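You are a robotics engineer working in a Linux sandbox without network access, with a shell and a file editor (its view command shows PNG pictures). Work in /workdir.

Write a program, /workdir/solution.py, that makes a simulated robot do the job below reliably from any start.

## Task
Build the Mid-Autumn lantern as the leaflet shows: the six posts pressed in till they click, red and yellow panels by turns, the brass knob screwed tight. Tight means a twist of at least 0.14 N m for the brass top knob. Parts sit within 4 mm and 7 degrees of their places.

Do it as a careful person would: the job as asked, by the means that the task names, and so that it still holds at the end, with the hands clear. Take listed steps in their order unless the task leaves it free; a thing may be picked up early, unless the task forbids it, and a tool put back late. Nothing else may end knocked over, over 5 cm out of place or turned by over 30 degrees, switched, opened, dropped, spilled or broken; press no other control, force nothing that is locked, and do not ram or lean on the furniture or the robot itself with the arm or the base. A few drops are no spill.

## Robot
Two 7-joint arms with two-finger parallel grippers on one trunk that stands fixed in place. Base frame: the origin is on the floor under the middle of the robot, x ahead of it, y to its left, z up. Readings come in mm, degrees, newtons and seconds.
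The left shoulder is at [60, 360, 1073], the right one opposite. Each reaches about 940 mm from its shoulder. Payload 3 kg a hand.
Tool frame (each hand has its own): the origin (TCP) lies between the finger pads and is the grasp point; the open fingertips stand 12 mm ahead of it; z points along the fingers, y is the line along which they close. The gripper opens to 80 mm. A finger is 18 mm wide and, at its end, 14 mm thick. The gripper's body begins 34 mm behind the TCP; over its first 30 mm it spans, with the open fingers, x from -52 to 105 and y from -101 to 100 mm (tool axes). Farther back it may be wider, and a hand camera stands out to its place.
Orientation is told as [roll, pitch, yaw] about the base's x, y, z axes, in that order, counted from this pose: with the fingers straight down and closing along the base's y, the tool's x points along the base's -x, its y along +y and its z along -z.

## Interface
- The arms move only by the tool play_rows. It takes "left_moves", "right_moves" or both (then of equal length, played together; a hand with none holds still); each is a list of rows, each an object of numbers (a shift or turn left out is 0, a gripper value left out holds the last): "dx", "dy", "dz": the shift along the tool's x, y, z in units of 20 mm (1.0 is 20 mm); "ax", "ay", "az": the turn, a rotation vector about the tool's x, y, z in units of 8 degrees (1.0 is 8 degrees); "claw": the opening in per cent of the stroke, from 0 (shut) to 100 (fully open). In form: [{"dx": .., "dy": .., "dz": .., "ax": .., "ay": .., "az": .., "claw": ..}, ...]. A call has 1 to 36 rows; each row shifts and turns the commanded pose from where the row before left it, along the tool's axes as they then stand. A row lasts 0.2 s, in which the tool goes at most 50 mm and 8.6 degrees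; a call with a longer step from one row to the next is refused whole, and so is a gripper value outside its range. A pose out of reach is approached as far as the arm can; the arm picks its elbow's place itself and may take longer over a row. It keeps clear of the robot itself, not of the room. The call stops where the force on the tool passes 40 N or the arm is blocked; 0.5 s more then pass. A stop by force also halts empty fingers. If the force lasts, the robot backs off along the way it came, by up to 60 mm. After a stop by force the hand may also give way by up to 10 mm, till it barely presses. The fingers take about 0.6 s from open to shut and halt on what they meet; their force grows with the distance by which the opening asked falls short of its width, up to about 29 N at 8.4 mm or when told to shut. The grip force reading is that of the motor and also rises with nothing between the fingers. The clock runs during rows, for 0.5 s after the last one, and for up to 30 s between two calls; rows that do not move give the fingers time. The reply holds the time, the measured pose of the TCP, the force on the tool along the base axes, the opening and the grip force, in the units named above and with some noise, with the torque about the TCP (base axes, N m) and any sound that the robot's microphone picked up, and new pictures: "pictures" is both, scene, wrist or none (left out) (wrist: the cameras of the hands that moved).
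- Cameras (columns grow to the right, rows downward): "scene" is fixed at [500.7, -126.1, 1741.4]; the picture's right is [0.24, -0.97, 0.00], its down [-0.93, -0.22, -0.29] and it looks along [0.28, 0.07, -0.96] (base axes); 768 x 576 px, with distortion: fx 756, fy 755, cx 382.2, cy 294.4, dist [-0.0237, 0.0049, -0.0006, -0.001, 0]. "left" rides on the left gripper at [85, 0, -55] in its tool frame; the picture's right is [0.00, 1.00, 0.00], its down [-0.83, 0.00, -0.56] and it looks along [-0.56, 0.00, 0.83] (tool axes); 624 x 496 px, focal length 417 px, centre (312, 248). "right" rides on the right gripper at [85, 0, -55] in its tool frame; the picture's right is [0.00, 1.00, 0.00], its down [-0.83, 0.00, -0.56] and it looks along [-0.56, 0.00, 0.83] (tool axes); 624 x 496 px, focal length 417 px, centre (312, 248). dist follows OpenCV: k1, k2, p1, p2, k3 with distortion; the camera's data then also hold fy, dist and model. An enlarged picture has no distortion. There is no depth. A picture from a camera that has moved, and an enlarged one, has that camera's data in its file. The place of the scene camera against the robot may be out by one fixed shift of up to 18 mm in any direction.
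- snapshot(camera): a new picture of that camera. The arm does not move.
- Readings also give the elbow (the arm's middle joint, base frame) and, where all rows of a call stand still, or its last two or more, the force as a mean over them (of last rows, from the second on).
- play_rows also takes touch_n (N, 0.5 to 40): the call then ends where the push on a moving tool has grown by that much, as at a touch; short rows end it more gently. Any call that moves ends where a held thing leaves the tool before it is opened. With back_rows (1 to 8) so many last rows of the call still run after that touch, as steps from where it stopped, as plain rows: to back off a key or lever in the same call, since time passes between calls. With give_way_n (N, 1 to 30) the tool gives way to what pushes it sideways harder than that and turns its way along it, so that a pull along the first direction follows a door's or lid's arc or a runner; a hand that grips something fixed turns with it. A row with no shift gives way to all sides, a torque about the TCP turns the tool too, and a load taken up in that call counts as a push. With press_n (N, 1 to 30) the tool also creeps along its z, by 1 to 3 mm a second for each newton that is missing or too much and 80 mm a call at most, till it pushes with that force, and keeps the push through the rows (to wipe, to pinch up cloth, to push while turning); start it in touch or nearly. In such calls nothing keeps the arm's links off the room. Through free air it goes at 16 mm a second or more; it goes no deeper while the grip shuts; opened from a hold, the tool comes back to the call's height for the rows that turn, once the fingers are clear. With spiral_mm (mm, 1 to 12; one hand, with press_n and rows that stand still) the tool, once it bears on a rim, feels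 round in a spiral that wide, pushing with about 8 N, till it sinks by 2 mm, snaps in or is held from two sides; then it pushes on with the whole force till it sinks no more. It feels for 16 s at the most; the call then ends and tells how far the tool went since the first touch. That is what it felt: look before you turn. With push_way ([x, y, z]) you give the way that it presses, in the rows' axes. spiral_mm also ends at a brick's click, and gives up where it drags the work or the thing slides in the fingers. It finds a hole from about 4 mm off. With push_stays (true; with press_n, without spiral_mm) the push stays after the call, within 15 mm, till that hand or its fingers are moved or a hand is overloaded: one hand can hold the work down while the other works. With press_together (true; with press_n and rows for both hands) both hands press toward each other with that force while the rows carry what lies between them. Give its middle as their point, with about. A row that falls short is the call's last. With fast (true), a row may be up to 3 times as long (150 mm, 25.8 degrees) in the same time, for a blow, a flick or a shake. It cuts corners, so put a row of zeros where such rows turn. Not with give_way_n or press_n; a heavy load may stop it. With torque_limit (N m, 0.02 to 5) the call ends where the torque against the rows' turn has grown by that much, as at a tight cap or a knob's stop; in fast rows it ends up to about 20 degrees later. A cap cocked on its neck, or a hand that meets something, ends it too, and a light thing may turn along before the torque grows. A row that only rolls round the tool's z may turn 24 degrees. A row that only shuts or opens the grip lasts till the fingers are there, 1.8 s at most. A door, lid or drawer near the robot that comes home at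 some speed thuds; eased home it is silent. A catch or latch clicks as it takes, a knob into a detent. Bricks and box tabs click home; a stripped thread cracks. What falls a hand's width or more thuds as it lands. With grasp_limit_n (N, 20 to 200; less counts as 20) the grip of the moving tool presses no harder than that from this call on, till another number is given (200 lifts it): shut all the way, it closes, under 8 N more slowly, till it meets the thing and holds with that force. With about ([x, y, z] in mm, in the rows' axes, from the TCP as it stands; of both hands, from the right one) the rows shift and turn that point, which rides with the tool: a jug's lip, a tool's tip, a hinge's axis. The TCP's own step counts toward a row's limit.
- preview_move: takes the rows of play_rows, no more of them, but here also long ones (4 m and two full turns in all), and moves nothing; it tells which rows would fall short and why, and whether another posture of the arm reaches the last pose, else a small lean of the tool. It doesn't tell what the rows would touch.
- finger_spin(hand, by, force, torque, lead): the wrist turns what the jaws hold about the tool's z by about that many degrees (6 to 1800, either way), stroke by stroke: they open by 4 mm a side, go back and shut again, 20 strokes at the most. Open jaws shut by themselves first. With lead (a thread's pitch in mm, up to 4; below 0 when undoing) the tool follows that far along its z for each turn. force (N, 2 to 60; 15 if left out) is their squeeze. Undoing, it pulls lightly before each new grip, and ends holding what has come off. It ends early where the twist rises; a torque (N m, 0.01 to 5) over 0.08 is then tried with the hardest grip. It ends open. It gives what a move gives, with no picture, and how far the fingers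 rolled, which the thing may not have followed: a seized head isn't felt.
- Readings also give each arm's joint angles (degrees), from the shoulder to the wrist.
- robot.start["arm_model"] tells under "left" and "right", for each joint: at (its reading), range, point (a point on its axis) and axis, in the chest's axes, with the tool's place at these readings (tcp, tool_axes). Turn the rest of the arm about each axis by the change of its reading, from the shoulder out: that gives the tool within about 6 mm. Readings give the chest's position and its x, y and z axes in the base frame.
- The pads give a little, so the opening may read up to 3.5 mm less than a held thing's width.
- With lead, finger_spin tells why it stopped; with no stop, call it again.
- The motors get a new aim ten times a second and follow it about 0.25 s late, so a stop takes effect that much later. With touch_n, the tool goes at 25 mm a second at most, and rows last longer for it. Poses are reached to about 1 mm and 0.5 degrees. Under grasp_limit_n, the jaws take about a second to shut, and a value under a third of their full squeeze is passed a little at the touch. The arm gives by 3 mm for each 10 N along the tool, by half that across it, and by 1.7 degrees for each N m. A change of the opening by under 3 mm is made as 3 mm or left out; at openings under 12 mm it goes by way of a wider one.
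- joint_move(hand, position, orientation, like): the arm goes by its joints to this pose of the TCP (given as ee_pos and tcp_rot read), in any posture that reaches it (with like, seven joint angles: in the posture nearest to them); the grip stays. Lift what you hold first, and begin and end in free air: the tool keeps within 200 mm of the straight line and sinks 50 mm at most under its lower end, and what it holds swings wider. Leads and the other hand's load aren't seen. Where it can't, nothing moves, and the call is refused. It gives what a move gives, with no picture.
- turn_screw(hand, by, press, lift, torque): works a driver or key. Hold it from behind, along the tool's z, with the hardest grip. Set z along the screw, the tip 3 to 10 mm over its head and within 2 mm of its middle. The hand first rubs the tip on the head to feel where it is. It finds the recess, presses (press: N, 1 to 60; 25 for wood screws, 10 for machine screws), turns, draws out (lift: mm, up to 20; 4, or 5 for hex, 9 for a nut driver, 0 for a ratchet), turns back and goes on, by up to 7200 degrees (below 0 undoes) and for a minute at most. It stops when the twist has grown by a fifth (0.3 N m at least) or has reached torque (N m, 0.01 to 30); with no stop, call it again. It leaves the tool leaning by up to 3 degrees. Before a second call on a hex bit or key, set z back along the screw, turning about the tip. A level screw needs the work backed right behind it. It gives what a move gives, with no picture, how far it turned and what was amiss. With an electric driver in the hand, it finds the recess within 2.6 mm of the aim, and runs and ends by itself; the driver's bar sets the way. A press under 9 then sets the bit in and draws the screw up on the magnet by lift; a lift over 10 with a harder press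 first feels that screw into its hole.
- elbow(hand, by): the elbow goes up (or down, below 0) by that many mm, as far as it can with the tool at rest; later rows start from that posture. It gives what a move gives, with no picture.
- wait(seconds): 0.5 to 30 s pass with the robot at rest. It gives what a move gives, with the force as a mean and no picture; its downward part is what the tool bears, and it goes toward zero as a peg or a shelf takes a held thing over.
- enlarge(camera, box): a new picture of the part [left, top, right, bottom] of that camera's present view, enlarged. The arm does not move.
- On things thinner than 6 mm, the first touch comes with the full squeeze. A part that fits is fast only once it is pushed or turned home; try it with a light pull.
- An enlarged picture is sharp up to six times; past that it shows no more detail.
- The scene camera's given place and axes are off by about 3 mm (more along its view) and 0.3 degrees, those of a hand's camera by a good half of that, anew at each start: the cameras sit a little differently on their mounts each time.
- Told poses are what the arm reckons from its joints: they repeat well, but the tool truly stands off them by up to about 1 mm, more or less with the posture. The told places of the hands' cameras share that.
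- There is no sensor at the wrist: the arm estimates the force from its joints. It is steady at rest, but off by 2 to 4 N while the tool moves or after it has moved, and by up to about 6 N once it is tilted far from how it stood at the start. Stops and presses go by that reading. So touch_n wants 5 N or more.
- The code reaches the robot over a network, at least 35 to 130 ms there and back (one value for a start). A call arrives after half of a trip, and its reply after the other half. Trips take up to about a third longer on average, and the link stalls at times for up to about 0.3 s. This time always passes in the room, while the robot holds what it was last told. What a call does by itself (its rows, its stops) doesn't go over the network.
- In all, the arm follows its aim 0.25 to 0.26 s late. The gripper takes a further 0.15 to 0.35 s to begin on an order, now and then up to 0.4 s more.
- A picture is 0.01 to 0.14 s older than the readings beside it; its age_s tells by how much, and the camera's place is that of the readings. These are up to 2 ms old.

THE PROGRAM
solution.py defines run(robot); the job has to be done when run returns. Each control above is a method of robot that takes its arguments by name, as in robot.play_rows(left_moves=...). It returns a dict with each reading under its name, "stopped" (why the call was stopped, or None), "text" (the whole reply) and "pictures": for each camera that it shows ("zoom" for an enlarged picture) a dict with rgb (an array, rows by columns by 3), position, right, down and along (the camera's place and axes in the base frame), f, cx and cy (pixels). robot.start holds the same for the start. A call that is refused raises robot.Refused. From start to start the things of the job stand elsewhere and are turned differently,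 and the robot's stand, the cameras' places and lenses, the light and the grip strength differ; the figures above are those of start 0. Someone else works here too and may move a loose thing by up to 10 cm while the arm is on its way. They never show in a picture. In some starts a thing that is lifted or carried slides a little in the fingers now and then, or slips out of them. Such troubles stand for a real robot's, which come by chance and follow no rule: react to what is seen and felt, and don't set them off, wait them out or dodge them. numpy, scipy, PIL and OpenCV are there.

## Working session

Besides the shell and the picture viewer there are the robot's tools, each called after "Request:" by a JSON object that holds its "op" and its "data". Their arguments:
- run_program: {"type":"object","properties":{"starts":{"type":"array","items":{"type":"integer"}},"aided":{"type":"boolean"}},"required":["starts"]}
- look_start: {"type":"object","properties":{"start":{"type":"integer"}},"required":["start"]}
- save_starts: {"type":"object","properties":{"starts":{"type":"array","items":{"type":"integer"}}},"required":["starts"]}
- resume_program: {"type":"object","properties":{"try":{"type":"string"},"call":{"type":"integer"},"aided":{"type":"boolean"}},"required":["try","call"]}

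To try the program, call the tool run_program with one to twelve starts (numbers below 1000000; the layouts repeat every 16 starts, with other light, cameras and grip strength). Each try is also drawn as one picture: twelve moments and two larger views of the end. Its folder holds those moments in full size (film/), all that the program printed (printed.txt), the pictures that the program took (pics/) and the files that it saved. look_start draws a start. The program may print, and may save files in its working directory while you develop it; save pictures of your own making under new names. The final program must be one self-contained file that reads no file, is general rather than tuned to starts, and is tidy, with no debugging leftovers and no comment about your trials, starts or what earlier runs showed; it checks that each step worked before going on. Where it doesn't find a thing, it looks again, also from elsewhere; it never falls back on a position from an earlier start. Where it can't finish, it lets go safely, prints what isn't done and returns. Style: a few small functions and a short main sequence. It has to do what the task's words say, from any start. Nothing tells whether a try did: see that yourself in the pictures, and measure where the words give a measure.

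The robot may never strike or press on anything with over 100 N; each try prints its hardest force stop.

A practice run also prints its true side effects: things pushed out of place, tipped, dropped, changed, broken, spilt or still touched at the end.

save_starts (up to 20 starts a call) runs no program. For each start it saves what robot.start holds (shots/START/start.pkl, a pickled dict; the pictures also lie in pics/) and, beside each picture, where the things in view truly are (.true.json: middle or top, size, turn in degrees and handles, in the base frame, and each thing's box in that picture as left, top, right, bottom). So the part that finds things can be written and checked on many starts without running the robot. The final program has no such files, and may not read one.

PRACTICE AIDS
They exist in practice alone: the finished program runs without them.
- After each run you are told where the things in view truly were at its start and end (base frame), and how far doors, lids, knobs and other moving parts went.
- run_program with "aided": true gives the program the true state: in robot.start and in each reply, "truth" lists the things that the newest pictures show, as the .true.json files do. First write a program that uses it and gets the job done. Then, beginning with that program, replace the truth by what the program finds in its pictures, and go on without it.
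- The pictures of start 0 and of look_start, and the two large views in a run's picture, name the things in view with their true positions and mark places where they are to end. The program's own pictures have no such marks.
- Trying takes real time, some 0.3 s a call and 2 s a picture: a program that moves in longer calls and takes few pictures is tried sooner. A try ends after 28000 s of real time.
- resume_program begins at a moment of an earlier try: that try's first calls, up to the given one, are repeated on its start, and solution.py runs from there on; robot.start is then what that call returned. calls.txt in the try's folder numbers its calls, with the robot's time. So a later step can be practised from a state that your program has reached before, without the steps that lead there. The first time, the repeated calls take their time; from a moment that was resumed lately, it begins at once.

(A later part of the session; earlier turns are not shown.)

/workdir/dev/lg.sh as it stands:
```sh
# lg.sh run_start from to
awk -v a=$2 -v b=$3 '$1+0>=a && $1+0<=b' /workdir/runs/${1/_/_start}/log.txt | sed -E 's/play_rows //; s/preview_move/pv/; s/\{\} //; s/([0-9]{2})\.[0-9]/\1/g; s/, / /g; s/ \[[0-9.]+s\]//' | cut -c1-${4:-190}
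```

Request:
{"op": "run_program", "data": {"starts": [175,176,177,178,179,180,181,182,183,184,185,186]}}

```text
start 175: the program ran to its end; ended at 368 s after 177 calls; force stops 0; side effects: lan drum is still touched; picture: runs/062_start175/film.png
truly, at the start (base frame, mm): lantern base middle [792.0, -46.0, 822.0], turned -85.0 degrees; red silk panel middle [684.0, -181.0, 790.0], turned -11.0 degrees; yellow silk panel middle [662.0, -290.0, 790.0], turned -11.0 degrees; red silk panel middle [677.0, -216.0, 790.0], turned -11.0 degrees; shadow drum middle [701.0, 400.0, 759.0], turned 46.0 degrees; yellow silk panel middle [655.0, -328.0, 790.0], turned -11.0 degrees; red silk panel middle [670.0, -253.0, 790.0], turned -11.0 degrees; yellow silk panel middle [647.0, -367.0, 790.0], turned -11.0 degrees; green lantern roof middle [805.0, 195.0, 741.0], turned -90.0 degrees; electric candle middle [593.0, 334.0, 762.0], turned -112.0 degrees; six-sided top frame middle [608.0, 165.0, 727.0], turned -165.0 degrees; bamboo post middle [848.0, -177.0, 797.0], turned 5.0 degrees; bamboo post middle [851.0, -218.0, 797.0], turned 5.0 degrees; bamboo post middle [855.0, -260.0, 797.0], turned 5.0 degrees; bamboo post middle [858.0, -302.0, 797.0], turned 5.0 degrees; bamboo post middle [862.0, -344.0, 797.0], turned 5.0 degrees
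truly, at the end (base frame, mm): lantern base middle [792.0, -46.0, 822.0], turned -85.0 degrees; red silk panel middle [684.0, -181.0, 790.0], turned -11.0 degrees; yellow silk panel middle [662.0, -290.0, 790.0], turned -11.0 degrees; red silk panel middle [677.0, -216.0, 790.0], turned -11.0 degrees; shadow drum middle [753.0, 134.0, 999.0], turned 75.0 degrees; yellow silk panel middle [655.0, -328.0, 790.0], turned -11.0 degrees; red silk panel middle [670.0, -253.0, 790.0], turned -11.0 degrees; yellow silk panel middle [647.0, -367.0, 790.0], turned -11.0 degrees; green lantern roof middle [805.0, 195.0, 741.0], turned -90.0 degrees; electric candle middle [792.0, -47.0, 778.0], turned -158.0 degrees; six-sided top frame middle [608.0, 165.0, 727.0], turned -165.0 degrees; bamboo post middle [848.0, -177.0, 797.0], turned 5.0 degrees; bamboo post middle [851.0, -218.0, 797.0], turned 5.0 degrees; bamboo post middle [855.0, -260.0, 797.0], turned 5.0 degrees; bamboo post middle [858.0, -302.0, 797.0], turned 5.0 degrees; bamboo post middle [862.0, -344.0, 797.0], turned 5.0 degrees
Could not put on the candle: the left arm did not get there: out of reach. call 33
Could not put on the candle: the left arm did not get there: out of reach. call 34
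Could not put on the candle: the left arm did not get there: out of reach. call 89
Could not put on the drum: the left arm did not get there: out of reach. call 167
Could not put on the drum: the left arm did not get there: out of reach. call 168
Could not put on the drum: the left arm did not get there: out of reach. call 169
Could not put on the drum: the left arm did not get there: out of reach. call 170
Could not put on the drum: the left arm did not get there: out of reach. call 171
Could not put on the drum: the left arm did not get there: out of reach. call 172
Could not put on the drum: the left arm did not get there: out of reach. call 173
Could not put on the drum: the left arm did not get there: out of reach. call 174
While withdrawing: the left arm did not get there: out of reach. call 175
While withdrawing: the left arm did not get there: out of reach. call 176
Not done: put on the drum, bring the base within reach, check the right camera, press in post 1, press in post 2, press in post 3, call 177

start 176: the program ran to its end; ended at 1400 s after 757 calls; force stops 0; side effects: none; picture: runs/062_start176/film.png
truly, at the start (base frame, mm): lantern base middle [824.0, -41.0, 822.0], turned -94.0 degrees; red silk panel middle [626.0, -97.0, 790.0], turned 9.0 degrees; yellow silk panel middle [644.0, -207.0, 790.0], turned 9.0 degrees; red silk panel middle [632.0, -132.0, 790.0], turned 9.0 degrees; shadow drum middle [664.0, 267.0, 759.0], turned 13.0 degrees; yellow silk panel middle [650.0, -244.0, 790.0], turned 9.0 degrees; red silk panel middle [638.0, -169.0, 790.0], turned 9.0 degrees; yellow silk panel middle [657.0, -284.0, 790.0], turned 9.0 degrees; green lantern roof middle [805.0, 195.0, 741.0], turned -90.0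 degrees; electric candle middle [674.0, 192.0, 762.0], turned 8.0 degrees; six-sided top frame middle [655.0, 75.0, 727.0], turned -90.0 degrees; bamboo post middle [755.0, -202.0, 797.0], turned 3.0 degrees; bamboo post middle [757.0, -244.0, 797.0], turned 3.0 degrees; bamboo post middle [759.0, -286.0, 797.0], turned 3.0 degrees; bamboo post middle [761.0, -328.0, 797.0], turned 3.0 degrees; bamboo post middle [763.0, -370.0, 797.0], turned 3.0 degrees
truly, at the end (base frame, mm): lantern base middle [637.0, 38.0, 822.0], turned 60.0 degrees; red silk panel middle [589.0, 66.0, 794.0], turned -120.0 degrees; yellow silk panel middle [588.0, 11.0, 794.0], turned 120.0 degrees; red silk panel middle [637.0, -17.0, 794.0], turned 180.0 degrees; green lantern roof middle [636.0, 37.0, 891.0], turned 40.0 degrees; six-sided top frame middle [637.0, 38.0, 863.0], turned 60.0 degrees; bamboo post middle [602.0, -21.0, 802.0], turned 165.0 degrees; bamboo post middle [569.0, 38.0, 802.0], turned 105.0 degrees; brass top knob middle [637.0, 38.0, 928.0], turned 171.0 degrees; toffee middle [612.0, -540.0, 728.0], turned -90.0 degrees; nougat middle [696.0, -540.0, 728.0], turned -90.0 degrees
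Could not bring the base within reach: the fingers met something on the way down. call 90
The lantern is built. call 757

start 177: the program ran to its end; ended at 1290 s after 672 calls; force stops 0; side effects: none; picture: runs/062_start177/film.png
truly, at the start (base frame, mm): lantern base middle [814.0, -40.0, 822.0], turned -92.0 degrees; red silk panel middle [684.0, -170.0, 790.0], turned 6.0 degrees; yellow silk panel middle [696.0, -281.0, 790.0], turned 6.0 degrees; red silk panel middle [688.0, -205.0, 790.0], turned 6.0 degrees; shadow drum middle [609.0, 240.0, 759.0], turned 25.0 degrees; yellow silk panel middle [700.0, -319.0, 790.0], turned 6.0 degrees; red silk panel middle [692.0, -243.0, 790.0], turned 6.0 degrees; yellow silk panel middle [704.0, -359.0, 790.0], turned 6.0 degrees; green lantern roof middle [805.0, 195.0, 741.0], turned -90.0 degrees; electric candle middle [686.0, 281.0, 762.0], turned 160.0 degrees; six-sided top frame middle [632.0, 75.0, 727.0], turned -88.0 degrees; bamboo post middle [851.0, -194.0, 797.0], turned -4.0 degrees; bamboo post middle [848.0, -236.0, 797.0], turned -4.0 degrees; bamboo post middle [844.0, -277.0, 797.0], turned -4.0 degrees; bamboo post middle [841.0, -319.0, 797.0], turned -4.0 degrees; bamboo post middle [838.0, -361.0, 797.0], turned -4.0 degrees
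truly, at the end (base frame, mm): lantern base middle [633.0, -51.0, 822.0], turned -67.0 degrees; red silk panel middle [678.0, -84.0, 794.0], turned 53.0 degrees; yellow silk panel middle [627.0, -106.0, 794.0], turned -7.0 degrees; shadow drum middle [633.0, -51.0, 797.0], turned -27.0 degrees; green lantern roof middle [633.0, -51.0, 891.0], turned -92.0 degrees; electric candle middle [633.0, -51.0, 778.0], turned 94.0 degrees; six-sided top frame middle [633.0, -51.0, 863.0], turned -127.0 degrees; bamboo post middle [701.0, -59.0, 802.0], turned 128.0 degrees; bamboo post middle [660.0, -114.0, 802.0], turned 52.0 degrees; brass top knob middle [633.0, -51.0, 928.0], turned 46.0 degrees; toffee middle [612.0, -540.0, 728.0], turned -90.0 degrees; black lead middle [632.0, 512.0, 723.0]; nougat middle [696.0, -540.0, 728.0], turned -90.0 degrees; black plug middle [721.0, 466.0, 726.0], turned -90.0 degrees; black plug middle [720.0, 558.0, 725.0], turned -90.0 degrees
The lantern is built. call 672

start 178: the program ran to its end; ended at 1500 s after 778 calls; force stops 0; side effects: none; picture: runs/062_start178/film.png
truly, at the start (base frame, mm): lantern base middle [812.0, -80.0, 822.0], turned -90.0 degrees; red silk panel middle [676.0, -186.0, 790.0], turned -21.0 degrees; yellow silk panel middle [635.0, -290.0, 790.0], turned -21.0 degrees; red silk panel middle [663.0, -219.0, 790.0], turned -21.0 degrees; shadow drum middle [757.0, 324.0, 759.0], turned -176.0 degrees; yellow silk panel middle [621.0, -325.0, 790.0], turned -21.0 degrees; red silk panel middle [649.0, -254.0, 790.0], turned -21.0 degrees; yellow silk panel middle [606.0, -363.0, 790.0], turned -21.0 degrees; green lantern roof middle [805.0, 145.0, 741.0],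 turned -90.0 degrees; electric candle middle [680.0, 253.0, 762.0], turned -50.0 degrees; six-sided top frame middle [616.0, 107.0, 727.0], turned -159.0 degrees; bamboo post middle [870.0, -220.0, 797.0], turned -6.0 degrees; bamboo post middle [866.0, -262.0, 797.0], turned -6.0 degrees; bamboo post middle [861.0, -304.0, 797.0], turned -6.0 degrees; bamboo post middle [857.0, -345.0, 797.0], turned -6.0 degrees; bamboo post middle [853.0, -387.0, 797.0], turned -6.0 degrees
truly, at the end (base frame, mm): lantern base middle [636.0, -51.0, 822.0], turned -111.0 degrees; red silk panel middle [594.0, -86.0, 794.0], turned -51.0 degrees; yellow silk panel middle [645.0, -105.0, 794.0], turned 9.0 degrees; green lantern roof middle [636.0, -50.0, 891.0], turned -116.0 degrees; six-sided top frame middle [637.0, -51.0, 863.0], turned 129.0 degrees; bamboo post middle [612.0, -114.0, 802.0], turned -21.0 degrees; bamboo post middle [569.0, -62.0, 802.0], turned 54.0 degrees; bamboo post middle [679.0, -103.0, 802.0], turned 38.0 degrees; brass top knob middle [636.0, -51.0, 928.0], turned 12.0 degrees; black lead middle [632.0, 462.0, 723.0]; toffee middle [612.0, -590.0, 728.0], turned -90.0 degrees; panel rack middle [642.0, -271.0, 736.0], turned -112.0 degrees; black plug middle [721.0, 416.0, 726.0], turned -90.0 degrees; black plug middle [720.0, 508.0, 725.0], turned -90.0 degrees; nougat middle [696.0, -590.0, 728.0], turned -90.0 degrees; yellow plug middle [723.0, 567.0, 726.0], turned -90.0 degrees
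Could not bring the base within reach: the left arm did not get there: stopped in row 4 (left hand): the held thing left the tool; call 80
Could not bring the base within reach: the left arm did not get there: stopped in row 4 (left hand): the held thing left the tool; call 144
The lantern is built. call 778

start 179: the program ran to its end; ended at 1256 s after 660 calls; force stops 0; side effects: lan panel6 on the floor; picture: runs/062_start179/film.png
truly, at the start (base frame, mm): lantern base middle [817.0, -45.0, 822.0], turned -87.0 degrees; red silk panel middle [727.0, -219.0, 790.0], turned -19.0 degrees; yellow silk panel middle [690.0, -325.0, 790.0], turned -19.0 degrees; red silk panel middle [715.0, -253.0, 790.0], turned -19.0 degrees; shadow drum middle [672.0, 384.0, 759.0], turned 96.0 degrees; yellow silk panel middle [678.0, -361.0, 790.0], turned -19.0 degrees; red silk panel middle [703.0, -289.0, 790.0], turned -19.0 degrees; yellow silk panel middle [665.0, -399.0, 790.0], turned -19.0 degrees; green lantern roof middle [805.0, 195.0, 741.0], turned -90.0 degrees; electric candle middle [596.0, 238.0, 762.0], turned -6.0 degrees; six-sided top frame middle [640.0, 90.0, 727.0], turned -80.0 degrees; bamboo post middle [863.0, -194.0, 797.0], turned -14.0 degrees; bamboo post middle [853.0, -235.0, 797.0], turned -14.0 degrees; bamboo post middle [842.0, -275.0, 797.0], turned -14.0 degrees; bamboo post middle [832.0, -316.0, 797.0], turned -14.0 degrees; bamboo post middle [822.0, -357.0, 797.0], turned -14.0 degrees
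truly, at the end (base frame, mm): lantern base middle [632.0, -101.0, 822.0], turned -80.0 degrees; red silk panel middle [693.0, -90.0, 794.0], turned 100.0 degrees; yellow silk panel middle [651.0, -49.0, 794.0], turned -20.0 degrees; red silk panel middle [613.0, -153.0, 794.0], turned -20.0 degrees; shadow drum middle [632.0, -101.0, 797.0], turned 72.0 degrees; yellow silk panel middle [577.0, -110.0, 794.0], turned -80.0 degrees; red silk panel middle [595.0, -57.0, 794.0], turned 40.0 degrees; yellow silk panel middle [571.0, -109.0, 2.0], turned 86.0 degrees; green lantern roof middle [805.0, 195.0, 741.0], turned -90.0 degrees; six-sided top frame middle [629.0, 91.0, 727.0], turned -120.0 degrees; bamboo post middle [644.0, -168.0, 802.0], turned 55.0 degrees; bamboo post middle [580.0, -145.0, 802.0], turned 41.0 degrees; bamboo post middle [568.0, -78.0, 802.0], turned -65.0 degrees; bamboo post middle [620.0, -34.0, 802.0], turned -65.0 degrees; bamboo post middle [684.0, -58.0, 802.0], turned -35.0 degrees; bamboo post middle [696.0, -125.0, 802.0], turned -35.0 degrees
Could not put on the candle: the left arm did not get there: stopped in row 4 (left hand): the held thing left the tool; the comma call 32
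Could not put on the candle: the left arm did not get there: out of reach. call 103
Could not put on the candle: the left arm did not get there: out of reach. call 104
Could not slide in panel 6: the right arm did not get there: stopped in row 11 (right hand): the held thing left the tool; the com call 580
Could not slide in panel 6: there is no way to carry the panel. call 629
Could not slide in panel 6: there is no way to carry the panel. call 644
Could not slide in panel 6: there is no way to carry the panel. call 658
Not done: slide in panel 6, put on the frame, put on the roof, screw the knob tight. call 660

start 180: the program ran to its end; ended at 1321 s after 693 calls; force stops 0; side effects: none; picture: runs/062_start180/film.png
truly, at the start (base frame, mm): lantern base middle [815.0, -23.0, 822.0], turned -92.0 degrees; red silk panel middle [676.0, -141.0, 790.0], turned -19.0 degrees; yellow silk panel middle [640.0, -247.0, 790.0], turned -19.0 degrees; red silk panel middle [665.0, -175.0, 790.0], turned -19.0 degrees; shadow drum middle [655.0, 227.0, 759.0], turned -7.0 degrees; yellow silk panel middle [628.0, -283.0, 790.0], turned -19.0 degrees; red silk panel middle [653.0, -211.0, 790.0], turned -19.0 degrees; yellow silk panel middle [615.0, -321.0, 790.0], turned -19.0 degrees; green lantern roof middle [805.0, 195.0, 741.0], turned -90.0 degrees; electric candle middle [783.0, 384.0, 762.0], turned -22.0 degrees; six-sided top frame middle [628.0, 50.0, 727.0], turned 6.0 degrees; bamboo post middle [863.0, -195.0, 797.0], turned -11.0 degrees; bamboo post middle [855.0, -237.0, 797.0], turned -11.0 degrees; bamboo post middle [847.0, -278.0, 797.0], turned -11.0 degrees; bamboo post middle [839.0, -319.0, 797.0], turned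 -11.0 degrees; bamboo post middle [832.0, -360.0, 797.0], turned -11.0 degrees
truly, at the end (base frame, mm): lantern base middle [636.0, -2.0, 822.0], turned -105.0 degrees; red silk panel middle [679.0, 43.0, 794.0], turned 135.0 degrees; shadow drum middle [636.0, -2.0, 797.0], turned -87.0 degrees; yellow silk panel middle [598.0, -42.0, 794.0], turned -45.0 degrees; red silk panel middle [653.0, -62.0, 794.0], turned 15.0 degrees; green lantern roof middle [635.0, -2.0, 891.0], turned 175.0 degrees; electric candle middle [635.0, -2.0, 778.0], turned -111.0 degrees; six-sided top frame middle [636.0, -2.0, 863.0], turned 135.0 degrees; bamboo post middle [684.0, -50.0, 802.0], turned 45.0 degrees; bamboo post middle [619.0, -68.0, 802.0], turned 62.0 degrees; bamboo post middle [570.0, -20.0, 802.0], turned -14.0 degrees; bamboo post middle [588.0, 46.0, 802.0], turned -13.0 degrees; brass top knob middle [636.0, -2.0, 928.0], turned 15.0 degrees; toffee middle [612.0, -540.0, 728.0], turned -90.0 degrees; black lead middle [632.0, 512.0, 723.0]; nougat middle [696.0, -540.0, 728.0], turned -90.0 degrees
The lantern is built. call 693

start 181: the program ran to its end; ended at 1542 s after 808 calls; force stops 0; side effects: none; picture: runs/062_start181/film.png
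truly, at the start (base frame, mm): lantern base middle [802.0, 35.0, 822.0], turned -86.0 degrees; red silk panel middle [636.0, -138.0, 790.0], turned 0.0 degrees; yellow silk panel middle [635.0, -250.0, 790.0], turned 0.0 degrees; red silk panel middle [635.0, -174.0, 790.0], turned 0.0 degrees; shadow drum middle [747.0, 374.0, 759.0], turned -13.0 degrees; yellow silk panel middle [635.0, -288.0, 790.0], turned 0.0 degrees; red silk panel middle [635.0, -212.0, 790.0], turned 0.0 degrees; yellow silk panel middle [635.0, -328.0, 790.0], turned 0.0 degrees; green lantern roof middle [805.0, 245.0, 741.0], turned -90.0 degrees; electric candle middle [632.0, 411.0, 762.0], turned -35.0 degrees; six-sided top frame middle [635.0, 139.0, 727.0], turned 92.0 degrees; bamboo post middle [750.0, -140.0, 797.0], turned 30.0 degrees; bamboo post middle [771.0, -176.0, 797.0], turned 30.0 degrees; bamboo post middle [792.0, -212.0, 797.0], turned 30.0 degrees; bamboo post middle [813.0, -249.0, 797.0], turned 30.0 degrees; bamboo post middle [834.0, -285.0, 797.0], turned 30.0 degrees
truly, at the end (base frame, mm): lantern base middle [632.0, -15.0, 822.0], turned -113.0 degrees; yellow silk panel middle [581.0, 5.0, 794.0], turned -113.0 degrees; red silk panel middle [624.0, 39.0, 794.0], turned 7.0 degrees; yellow silk panel middle [682.0, 23.0, 794.0], turned -53.0 degrees; green lantern roof middle [632.0, -15.0, 891.0], turned -133.0 degrees; electric candle middle [633.0, -15.0, 778.0], turned -121.0 degrees; six-sided top frame middle [632.0, -15.0, 863.0], turned 67.0 degrees; bamboo post middle [565.0, -24.0, 802.0], turned -8.0 degrees; bamboo post middle [658.0, 47.0, 802.0], turned 98.0 degrees; bamboo post middle [700.0, -7.0, 802.0], turned 22.0 degrees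; brass top knob middle [632.0, -15.0, 928.0], turned 3.0 degrees; toffee middle [612.0, -490.0, 728.0], turned -90.0 degrees; black lead middle [632.0, 562.0, 723.0]; nougat middle [696.0, -490.0, 728.0], turned -90.0 degrees; black plug middle [721.0, 516.0, 726.0], turned -90.0 degrees; panel rack middle [635.0, -232.0, 736.0], turned -90.0 degrees
Could not bring the base within reach: the left arm did not get there: stopped in row 4 (left hand): the held thing left the tool; call 79
Could not put on the frame: the right arm did not get there: stopped in row 4 (right hand): the held thing left the tool; the comm call 526
The lantern is built. call 808

start 182: the program ran to its end; ended at 1196 s after 648 calls; force stops 0; side effects: none; picture: runs/062_start182/film.png
truly, at the start (base frame, mm): lantern base middle [818.0, -138.0, 822.0], turned -92.0 degrees; red silk panel middle [687.0, -274.0, 790.0], turned -18.0 degrees; yellow silk panel middle [653.0, -380.0, 790.0], turned -18.0 degrees; red silk panel middle [676.0, -308.0, 790.0], turned -18.0 degrees; shadow drum middle [612.0, 216.0, 759.0], turned 99.0 degrees; yellow silk panel middle [641.0, -416.0, 790.0], turned -18.0 degrees; red silk panel middle [664.0, -344.0, 790.0], turned -18.0 degrees; yellow silk panel middle [628.0, -454.0, 790.0], turned -18.0 degrees; green lantern roof middle [805.0, 95.0, 741.0], turned -90.0 degrees; electric candle middle [618.0, 82.0, 762.0], turned 127.0 degrees; six-sided top frame middle [652.0, -44.0, 727.0], turned -90.0 degrees; bamboo post middle [792.0, -267.0, 797.0], turned 0.0 degrees; bamboo post middle [792.0, -309.0, 797.0], turned 0.0 degrees; bamboo post middle [792.0, -351.0, 797.0], turned 0.0 degrees; bamboo post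 middle [792.0, -393.0, 797.0], turned 0.0 degrees; bamboo post middle [792.0, -435.0, 797.0], turned 0.0 degrees
truly, at the end (base frame, mm): lantern base middle [636.0, -102.0, 822.0], turned 72.0 degrees; yellow silk panel middle [689.0, -118.0, 794.0], turned 72.0 degrees; red silk panel middle [648.0, -156.0, 794.0], turned -168.0 degrees; shadow drum middle [636.0, -103.0, 797.0], turned -88.0 degrees; yellow silk panel middle [591.0, -145.0, 794.0], turned 132.0 degrees; green lantern roof middle [636.0, -103.0, 891.0], turned 55.0 degrees; electric candle middle [637.0, -102.0, 778.0], turned -44.0 degrees; six-sided top frame middle [636.0, -102.0, 863.0], turned 12.0 degrees; bamboo post middle [682.0, -153.0, 802.0], turned 177.0 degrees; bamboo post middle [616.0, -167.0, 802.0], turned 177.0 degrees; bamboo post middle [570.0, -117.0, 802.0], turned 177.0 degrees; brass top knob middle [636.0, -102.0, 928.0], turned -168.0 degrees; black lead middle [632.0, 412.0, 723.0]; panel rack middle [658.0, -363.0, 736.0], turned -109.0 degrees; toffee middle [612.0, -640.0, 728.0], turned -90.0 degrees; black plug middle [720.0, 458.0, 725.0], turned -90.0 degrees
The lantern is built. call 648

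start 183: the program ran to its end; ended at 2095 s after 1018 calls; force stops 0; side effects: none; picture: runs/062_start183/film.png
truly, at the start (base frame, mm): lantern base middle [822.0, -95.0, 822.0], turned -85.0 degrees; red silk panel middle [667.0, -301.0, 790.0], turned 17.0 degrees; yellow silk panel middle [699.0, -408.0, 790.0], turned 17.0 degrees; red silk panel middle [677.0, -335.0, 790.0], turned 17.0 degrees; shadow drum middle [718.0, 284.0, 759.0], turned 148.0 degrees; yellow silk panel middle [710.0, -445.0, 790.0], turned 17.0 degrees; red silk panel middle [688.0, -372.0, 790.0], turned 17.0 degrees; yellow silk panel middle [721.0, -483.0, 790.0], turned 17.0 degrees; green lantern roof middle [805.0, 145.0, 741.0], turned -90.0 degrees; electric candle middle [586.0, 184.0, 762.0], turned 128.0 degrees; six-sided top frame middle [631.0, 47.0, 727.0], turned -86.0 degrees; bamboo post middle [841.0, -221.0, 797.0], turned 0.0 degrees; bamboo post middle [842.0, -263.0, 797.0], turned 0.0 degrees; bamboo post middle [842.0, -305.0, 797.0], turned 0.0 degrees; bamboo post middle [842.0, -347.0, 797.0], turned 0.0 degrees; bamboo post middle [843.0, -389.0, 797.0], turned 0.0 degrees
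truly, at the end (base frame, mm): lantern base middle [632.0, -100.0, 822.0], turned 44.0 degrees; red silk panel middle [692.0, -85.0, 794.0], turned 104.0 degrees; yellow silk panel middle [675.0, -145.0, 794.0], turned 44.0 degrees; red silk panel middle [616.0, -153.0, 794.0], turned 164.0 degrees; shadow drum middle [632.0, -100.0, 797.0], turned 179.0 degrees; red silk panel middle [593.0, -61.0, 794.0], turned 44.0 degrees; yellow silk panel middle [578.0, -113.0, 794.0], turned 104.0 degrees; green lantern roof middle [632.0, -100.0, 891.0], turned 18.0 degrees; six-sided top frame middle [632.0, -101.0, 863.0], turned 43.0 degrees; bamboo post middle [681.0, -53.0, 802.0], turned 149.0 degrees; bamboo post middle [697.0, -119.0, 802.0], turned 74.0 degrees; bamboo post middle [648.0, -166.0, 802.0], turned 74.0 degrees; bamboo post middle [583.0, -147.0, 802.0], turned 74.0 degrees; bamboo post middle [566.0, -81.0, 802.0], turned 105.0 degrees; brass top knob middle [632.0, -100.0, 928.0], turned 101.0 degrees; black lead middle [632.0, 462.0, 723.0]
Could not bring the base within reach: the fingers met something on the way down. call 79
Could not screw the knob tight: the left arm did not get there: stopped in row 8 (left hand): the held thing left the tool; the co call 591
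Could not screw the knob tight: the left arm did not get there: stopped in row 8 (left hand): the held thing left the tool; the co call 723
Could not screw the knob tight: the left arm did not get there: stopped in row 30 (left hand): the held thing left the tool; the c call 784
The lantern is built. call 1018

start 184: the program ran to its end; ended at 1011 s after 531 calls; force stops 0; side effects: none; picture: runs/062_start184/film.png
truly, at the start (base frame, mm): lantern base middle [821.0, -21.0, 822.0], turned -85.0 degrees; red silk panel middle [667.0, -126.0, 790.0], turned 5.0 degrees; yellow silk panel middle [677.0, -238.0, 790.0], turned 5.0 degrees; red silk panel middle [670.0, -162.0, 790.0], turned 5.0 degrees; shadow drum middle [741.0, 347.0, 759.0], turned 46.0 degrees; yellow silk panel middle [680.0, -275.0, 790.0], turned 5.0 degrees; red silk panel middle [673.0, -200.0, 790.0], turned 5.0 degrees; yellow silk panel middle [683.0, -315.0, 790.0], turned 5.0 degrees; green lantern roof middle [790.0, 192.0, 741.0], turned -83.0 degrees; electric candle middle [617.0, 229.0, 762.0], turned 157.0 degrees; six-sided top frame middle [610.0, 50.0, 727.0], turned 93.0 degrees; bamboo post middle [767.0, -213.0, 797.0], turned 8.0 degrees; bamboo post middle [773.0, -255.0, 797.0], turned 8.0 degrees; bamboo post middle [779.0, -296.0, 797.0], turned 8.0 degrees; bamboo post middle [785.0, -338.0, 797.0], turned 8.0 degrees; bamboo post middle [792.0, -380.0, 797.0], turned 8.0 degrees
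truly, at the end (base frame, mm): lantern base middle [631.0, -2.0, 822.0], turned -73.0 degrees; red silk panel middle [774.0, 33.0, 722.0], turned 91.0 degrees; yellow silk panel middle [676.0, -237.0, 790.0], turned 5.0 degrees; red silk panel middle [618.0, -63.0, 794.0], turned -13.0 degrees; shadow drum middle [631.0, -3.0, 797.0], turned 23.0 degrees; yellow silk panel middle [680.0, -274.0, 790.0], turned 5.0 degrees; red silk panel middle [587.0, 38.0, 794.0], turned 47.0 degrees; yellow silk panel middle [683.0, -314.0, 790.0], turned 5.0 degrees; green lantern roof middle [790.0, 192.0, 741.0], turned -83.0 degrees; electric candle middle [631.0, -2.0, 778.0], turned 135.0 degrees; six-sided top frame middle [629.0, 259.0, 727.0], turned 60.0 degrees; bamboo post middle [651.0, -67.0, 802.0], turned 2.0 degrees; bamboo post middle [585.0, -52.0, 802.0], turned 32.0 degrees; bamboo post middle [565.0, 13.0, 802.0], turned 32.0 degrees; bamboo post middle [611.0, 63.0, 802.0], turned 32.0 degrees; bamboo post middle [677.0, 48.0, 802.0], turned 32.0 degrees
Could not slide in panel 1: the right arm did not get there: stopped in row 16 (right hand): the held thing left the tool; the com call 315
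Could not slide in panel 1: there is no way to carry the panel. call 361
Could not slide in panel 1: there is no way to carry the panel. call 375
Could not slide in panel 1: there is no way to carry the panel. call 389
Could not slide in panel 1: there is no way to carry the panel. call 428
Could not slide in panel 1: there is no way to carry the panel. call 445
Could not slide in panel 1: there is no way to carry the panel. call 459
Could not slide in panel 1: there is no way to carry the panel. call 497
Could not slide in panel 1: there is no way to carry the panel. call 513
Could not slide in panel 1: there is no way to carry the panel. call 529
Not done: slide in panel 1, slide in panel 4, slide in panel 5, slide in panel 6, put on the frame, put on the roof, screw the kno call 531

start 185: the program ran to its end; ended at 1502 s after 790 calls; force stops 0; side effects: none; picture: runs/062_start185/film.png
truly, at the start (base frame, mm): lantern base middle [820.0, -20.0, 822.0], turned -89.0 degrees; red silk panel middle [664.0, -170.0, 790.0], turned -7.0 degrees; yellow silk panel middle [649.0, -281.0, 790.0], turned -7.0 degrees; red silk panel middle [659.0, -205.0, 790.0], turned -7.0 degrees; shadow drum middle [639.0, 410.0, 759.0], turned 101.0 degrees; yellow silk panel middle [644.0, -318.0, 790.0], turned -7.0 degrees; red silk panel middle [654.0, -243.0, 790.0], turned -7.0 degrees; green lantern roof middle [805.0, 195.0, 741.0], turned -90.0 degrees; electric candle middle [693.0, 316.0, 762.0], turned 148.0 degrees; six-sided top frame middle [655.0, 75.0, 727.0], turned -90.0 degrees; bamboo post middle [762.0, -216.0, 797.0], turned 22.0 degrees; bamboo post middle [778.0, -255.0, 797.0], turned 22.0 degrees; bamboo post middle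 [793.0, -294.0, 797.0], turned 22.0 degrees; bamboo post middle [809.0, -333.0, 797.0], turned 22.0 degrees; bamboo post middle [825.0, -372.0, 797.0], turned 22.0 degrees; bamboo post middle [840.0, -411.0, 797.0], turned 22.0 degrees
truly, at the end (base frame, mm): lantern base middle [638.0, -43.0, 822.0], turned 113.0 degrees; red silk panel middle [581.0, -68.0, 794.0], turned -67.0 degrees; yellow silk panel middle [631.0, -106.0, 794.0], turned 173.0 degrees; green lantern roof middle [639.0, -44.0, 891.0], turned 95.0 degrees; bamboo post middle [665.0, -106.0, 802.0], turned -36.0 degrees; bamboo post middle [597.0, -98.0, 802.0], turned -96.0 degrees; brass top knob middle [638.0, -43.0, 928.0], turned -122.0 degrees; toffee middle [612.0, -540.0, 728.0], turned -90.0 degrees; black lead middle [632.0, 512.0, 723.0]; nougat middle [696.0, -540.0, 728.0], turned -90.0 degrees; black plug middle [721.0, 466.0, 726.0], turned -90.0 degrees; panel rack middle [651.0, -266.0, 736.0], turned -98.0 degrees
Could not bring the base within reach: the fingers met something on the way down. call 82
Could not screw the knob tight: the left arm did not get there: stopped in row 4 (left hand): the held thing left the tool; the co call 620
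The lantern is built. call 790

start 186: the program ran to its end; ended at 1305 s after 695 calls; force stops 0; side effects: none; picture: runs/062_start186/film.png
truly, at the start (base frame, mm): lantern base middle [822.0, -39.0, 822.0], turned -91.0 degrees; red silk panel middle [649.0, -221.0, 790.0], turned 18.0 degrees; yellow silk panel middle [684.0, -327.0, 790.0], turned 18.0 degrees; red silk panel middle [660.0, -255.0, 790.0], turned 18.0 degrees; shadow drum middle [714.0, 381.0, 759.0], turned -73.0 degrees; yellow silk panel middle [695.0, -363.0, 790.0], turned 18.0 degrees; red silk panel middle [672.0, -291.0, 790.0], turned 18.0 degrees; yellow silk panel middle [708.0, -401.0, 790.0], turned 18.0 degrees; green lantern roof middle [805.0, 195.0, 741.0], turned -90.0 degrees; electric candle middle [624.0, 165.0, 762.0], turned 69.0 degrees; six-sided top frame middle [643.0, 35.0, 727.0], turned -82.0 degrees; bamboo post middle [822.0, -179.0, 797.0], turned 2.0 degrees; bamboo post middle [823.0, -221.0, 797.0], turned 2.0 degrees; bamboo post middle [824.0, -263.0, 797.0], turned 2.0 degrees; bamboo post middle [825.0, -305.0, 797.0], turned 2.0 degrees; bamboo post middle [826.0, -347.0, 797.0], turned 2.0 degrees
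truly, at the end (base frame, mm): lantern base middle [632.0, -90.0, 822.0], turned -5.0 degrees; yellow silk panel middle [628.0, -145.0, 794.0], turned -5.0 degrees; red silk panel middle [678.0, -121.0, 794.0], turned 55.0 degrees; shadow drum middle [632.0, -90.0, 797.0], turned -28.0 degrees; yellow silk panel middle [580.0, -55.0, 794.0], turned 55.0 degrees; red silk panel middle [582.0, -114.0, 794.0], turned 115.0 degrees; green lantern roof middle [632.0, -90.0, 891.0], turned -26.0 degrees; electric candle middle [632.0, -89.0, 778.0], turned 125.0 degrees; six-sided top frame middle [632.0, -90.0, 863.0], turned -4.0 degrees; bamboo post middle [661.0, -151.0, 802.0], turned -50.0 degrees; bamboo post middle [593.0, -146.0, 802.0], turned -50.0 degrees; bamboo post middle [564.0, -84.0, 802.0], turned 85.0 degrees; brass top knob middle [632.0, -90.0, 928.0], turned 79.0 degrees; toffee middle [612.0, -540.0, 728.0], turned -90.0 degrees; black lead middle [632.0, 512.0, 723.0]; nougat middle [696.0, -540.0, 728.0], turned -90.0 degrees
The lantern is built. call 695
```

```bash
cd /workdir; grep "^plan" runs/062_start175/full.txt | cut -c1-190; sh dev/lg.sh 062_175 22 40 | cut -c1-170; echo; sh dev/lg.sh 062_175 86 90| cut -c1-170; echo; sh dev/lg.sh 062_175 156 170| cut -c1-170
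```

```text
plan candle left [ 0 79  0 45 16 20  0  0] [5.8, 4.0] [ 589.4  332.5  799.  -225.5   45.     0. ] [ 790.6  -47.5  841.  -160.2   45.    -0. ] #25
plan candle left [ 0 79  0 45 16 20  0  0] [5.8, 4.0] [ 593.64  333.99  799.   -225.4    45.      0.  ] [ 790.6  -47.5  841.  -160.2   45.    -0. ] #80
plan candle left [ 0 79  0 45 16 20  0  0] [6.7, 4.0] [ 592.8   333.59  799.   -110.22   45.     -0.  ] [ 790.6  -47.5  841.  -160.2   45.    -0. ] #134
plan drum left [ 0 84  0 45 15 20  0  0] [6.0, 4.0] [ 696.9  403.1  804.  -210.5   45.    -0. ] [ 792.21  -46.38  846.   -160.3    45.      0.  ] #159
22 l enlarge 0 {'camera': 'left' 'box': [320 133 606 360]} ['stopped' '2.18 times; it has an f cx and cy of its own']
23 l pv 6 every row is in reach
24 l pv 10 left hand would fall short: row 9 10 (row 9: joint 2 7 at its end (1 is at the shoulder); short by 12 mm and 1.0 degrees; another posture of the a
25 l pv 7 every row is in reach
26 l 9 t42 [589 332 955] [0.2 44 134] F[3.4 -2.5 -0.3] w79 g0.1 q[87 -60 -101 141 -72 16 -187]  
27 l enlarge 0 {'camera': 'left' 'box': [248 306 374 406]} ['stopped' '4.95 times; it has an f cx and cy of its own']
28 l 3 t44 [589 332 955] [0.1 44 134] F[3.5 -2.7 -0.2] w36 g0.0 q[87 -60 -101 141 -72 16 -187]  
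29 l 7 {'touch_n': 12} t50 [593 332 831] [0.2 44 134] F[3.8 -2.9 1.3] w36 g0.0 q[103 -63 -123 131 -96 3.6 -172]  
30 l 4 {'touch_n': 6} t52 [592 332 799] [0.2 44 134] F[2.5 -3.5 0.2] w36 g0.1 q[104 -69 -126 127 -104 4.5 -168]  
31 l 3 {'grasp_limit_n': 200} t54 [592 332 799] [0.2 44 134] F[3.4 -2.8 0.3] w15 g26 q[104 -69 -126 127 -104 4.4 -168]  
32 l 4 t55 [593 332 823] [0.2 44 134] F[4.5 -3.8 -1.2] w15 g26 q[103 -65 -124 130 -99 3.6 -170]  
33 l 19 t59 [769 -8.2 1025] [-0.2 45 -167] F[2.2 -4.5 1.7] w15 g27 q[163 -78 -90 84 -123 84 -97]  
34 l 13 t60 [770 -6.0 1036] [0.1 44 -166] F[2.7 -4.1 0.0] w15 g27 q[163 -76 -90 83 -120 84 -97]  
35 l 13 t63 [592 333 1043] [-0.2 45 134] F[1.7 -2.8 0.4] w15 g26 q[83 -82 -83 139 -77 42 -183]  
36 l 10 {'touch_n': 12} t72 [593 333 843] [-0.2 45 134] F[2.0 -3.0 2.2] w15 g26 q[91 -81 -113 133 -100 21 -179]  
37 l 3 t73 [593 333 827] [-0.2 45 134] F[3.2 -0.9 -1.4] w15 g27 q[92 -82 -115 132 -102 20 -178]  
38 l 8 {'touch_n': 6} t76 [593 332 800] [-0.2 45 134] F[2.6 -0.9 1.0] w15 g27 q[96 -81 -119 129 -105 16 -176] stopped in row 8 (left hand): the force on the tool changed 
39 l 3 {'touch_n': 6} t77 [593 332 800] [-0.2 45 134] F[2.7 -0.8 3.3] w15 g26 q[96 -81 -119 129 -105 16 -176]  
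40 l 6 t79 [593 332 798] [-0.2 45 134] F[1.1 -2.8 2.1] w35 g0.0 q[96 -81 -119 129 -105 16 -176]  

86 l 4 {'touch_n': 6} t182 [594 333 800] [0.2 45 134] F[4.9 -1.0 0.6] w36 g0.1 q[102 -72 -124 128 -104 7.5 -170]  
87 l 3 {'grasp_limit_n': 200} t184 [594 333 800] [0.2 45 134] F[2.3 -2.2 0.8] w15 g27 q[102 -72 -124 128 -104 7.5 -170]  
88 l 4 t185 [594 333 825] [0.2 45 134] F[3.8 -3.8 -0.7] w15 g26 q[101 -68 -121 130 -99 7.3 -172]  
89 l 19 t190 [769 -6.7 1026] [0.2 45 -167] F[1.8 -5.3 1.9] w15 g26 q[163 -76 -91 84 -120 82 -96]  
90 l 13 t193 [592 333 1043] [0.1 45 134] F[4.1 -2.1 0.6] w15 g26 q[83 -84 -83 139 -78 44 -183]  

156 l enlarge 0 {'camera': 'left' 'box': [246 305 380 411]} ['stopped' '4.66 times; it has an f cx and cy of its own']
157 l pv 8 every row is in reach
158 l pv 11 left hand would fall short: row 10 11 (row 10: joint 2 7 at its end (1 is at the shoulder); short by 12 mm and 1.0 degrees; another posture of the
159 l pv 5 every row is in reach
160 l 14 t343 [697 403 954] [0.1 44 149] F[2.3 -2.3 -0.1] w35 g0.0 q[-39 36 25 97 -133 -27 -90]  
161 l enlarge 0 {'camera': 'left' 'box': [224 293 400 433]} ['stopped' '3.54 times; it has an f cx and cy of its own']
162 l 3 t344 [697 402 954] [0.1 44 149] F[2.4 -2.2 -0.2] w35 g0.2 q[-39 36 25 97 -133 -27 -90]  
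163 l 7 {'touch_n': 12} t350 [701 398 835] [0.1 44 149] F[4.2 -3.2 2.8] w35 g0.0 q[-47 53 34 97 -133 -15 -104]  
164 l 4 {'touch_n': 6} t353 [701 398 803] [0.1 44 149] F[1.9 -3.0 1.0] w35 g0.0 q[-49 59 36 95 -134 -12 -107]  
165 l 3 {'grasp_limit_n': 200} t354 [701 398 803] [0.1 44 149] F[2.0 -3.0 1.1] w14 g26 q[-49 59 36 95 -134 -12 -107]  
166 l 4 t356 [701 398 828] [0.1 44 149] F[2.6 -3.9 -0.5] w14 g27 q[-48 54 35 97 -133 -14 -105]  
167 l 20 t359 [755 133 1028] [0.0 44 179] F[3.4 -2.8 0.4] w14 g26 q[44 45 -38 66 -163 -33 14]  
168 l 10 t360 [755 133 1030] [0.0 44 179] F[1.5 -2.8 1.0] w14 g26 q[44 45 -38 65 -163 -33 14]  
169 l 10 t361 [755 133 1033] [0.6 45 179] F[3.7 -3.3 2.0] w14 g26 q[44 44 -38 66 -163 -32 14]  
170 l 10 t362 [755 133 1034] [0.6 45 179] F[3.4 -3.7 1.2] w14 g27 q[44 44 -38 66 -163 -32 14]  
```

```bash
cd /workdir && grep "^plan candle" runs/062_start179/full.txt | cut -c1-190; sh dev/lg.sh 062_179 99 107 | cut -c1-170; grep -v "^ *measured\|postures\|again" runs/062_start184/full.txt | sed -n '/== 12/,$p' | head -8 | cut -c1-190; grep -v "^ *measured\|postures\|again" runs/062_start179/full.txt | sed -n '/== 17/,$p' | head -3 | cut -c1-190; sh dev/lg.sh 062_179 578 580 | cut -c1-130
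```

```text
plan candle left [ 0 79  0 45 16 20  0  0] [5.7, 3.5] [ 596.8  237.   799.  -225.5   45.     0. ] [ 820.7  -48.7  841.  -236.5   45.     0. ] #25
plan candle left [ 0 79  0 45 16 20  0  0] [5.8, 3.5] [ 595.57  232.95  799.   -236.59   45.      0.  ] [ 820.7  -48.7  841.  -236.5   45.     0. ] #87
plan candle left [ 0 79  0 45 16 20  0  0] [6.7, 3.5] [ 595.84  234.36  799.   -119.71   45.      0.  ] [ 820.7  -48.7  841.  -236.5   45.     0. ] #149
99 l 3 t206 [816 -43 1023] [0.1 45 123] F[-0.2 -0.7 -1.6] w16 g29 q[163 -84 -92 67 -78 44 -187]  
100 l 3 {'touch_n': 12} t207 [816 -43 1023] [0.1 45 123] F[-0.2 -0.7 -1.6] w16 g29 q[163 -84 -92 67 -78 44 -187]  
101 l 3 {'touch_n': 12} t207 [816 -43 1023] [0.1 45 123] F[-0.3 -0.7 -1.6] w16 g28 q[163 -84 -92 67 -78 44 -187]  
102 l 3 {'touch_n': 12} t208 [816 -43 1023] [0.1 45 123] F[-0.2 -0.7 -1.6] w16 g29 q[163 -84 -92 67 -78 44 -187]  
103 l 3 {'touch_n': 12} t209 [816 -43 1023] [0.1 45 123] F[-0.2 -0.7 -1.7] w16 g28 q[163 -84 -92 67 -78 44 -187]  
104 l 12 t210 [817 -41 1037] [0.1 45 123] F[-1.1 -0.7 -2.4] w16 g28 q[163 -83 -91 66 -77 46 -188]  
105 l 12 t213 [593 233 1044] [0.0 44 123] F[1.4 -2.2 -1.7] w16 g28 q[96 -84 -83 136 -78 45 -184]  
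106 l 10 {'touch_n': 12} t222 [593 233 844] [0.0 44 123] F[0.2 0.5 -1.7] w16 g29 q[104 -82 -112 131 -97 23 -182]  
107 l 3 t223 [593 233 829] [0.0 44 123] F[0.2 0.2 -0.2] w16 g28 q[104 -83 -114 130 -99 22 -181]  
== 12 slide in panel 1 call 303 t 572.6 #303
plan panel 0 right [  9.5 117.5   0.   30.    3.2   8.    0.    0. ] [7.9, 3.7] [ 656.17 -123.78  849.5   185.3    30.      0.  ] [690.53   6.73 853.59 -72.45  30.     0.  ] #305
picked panel 0 3.2 [0.74 0.51 0.32] #312
Could not slide in panel 1: the right arm did not get there: stopped in row 16 (right hand): the held thing left the tool; the com call 315
   hunted panel 0 0.75 [773.69  32.9  722.  ] tilt 90 #345
   located panel 0 0.79 [773.81  32.91 722.  ] tilt 90 heading 1 #361
Could not slide in panel 1: there is no way to carry the panel. call 361
Could not slide in panel 1: there is no way to carry the panel. call 375
== 17 slide in panel 6 call 570 t 1063.7 #570
plan panel 5 right [ 12.  117.5   0.   25.    3.2   8.    0.    0. ] [8.5, 4.2] [ 655.11 -390.78  849.5   160.7    25.      0.  ] [ 661.52 -153.84  853.68  219.85   25.      0.  ] #572
picked panel 5 3.4 [-0.1   0.4  -0.05] #578
578 r 3 {'grasp_limit_n': 200} t1076 [655 -391 849] [-0.1 25 161] F[-2.6 -1.2 -0.6] w3.4 g28 q[-14 25 5.6 126 -61 7.2 -111]  
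579 r 4 t1077 [655 -391 874] [-0.1 25 161] F[-0.1 -0.2 -1.6] w3.4 g29 q[-17 22 9.9 128 -55 9.4 -116]  
580 r 16 t1080 [659 -237 1063] [-0.1 25 -160] F[-2.6 -1.1 -1.3] w0.0 g23 q[-22 2.0 33 126 5.1 26 -192] stopped in row 11 (right ha
```

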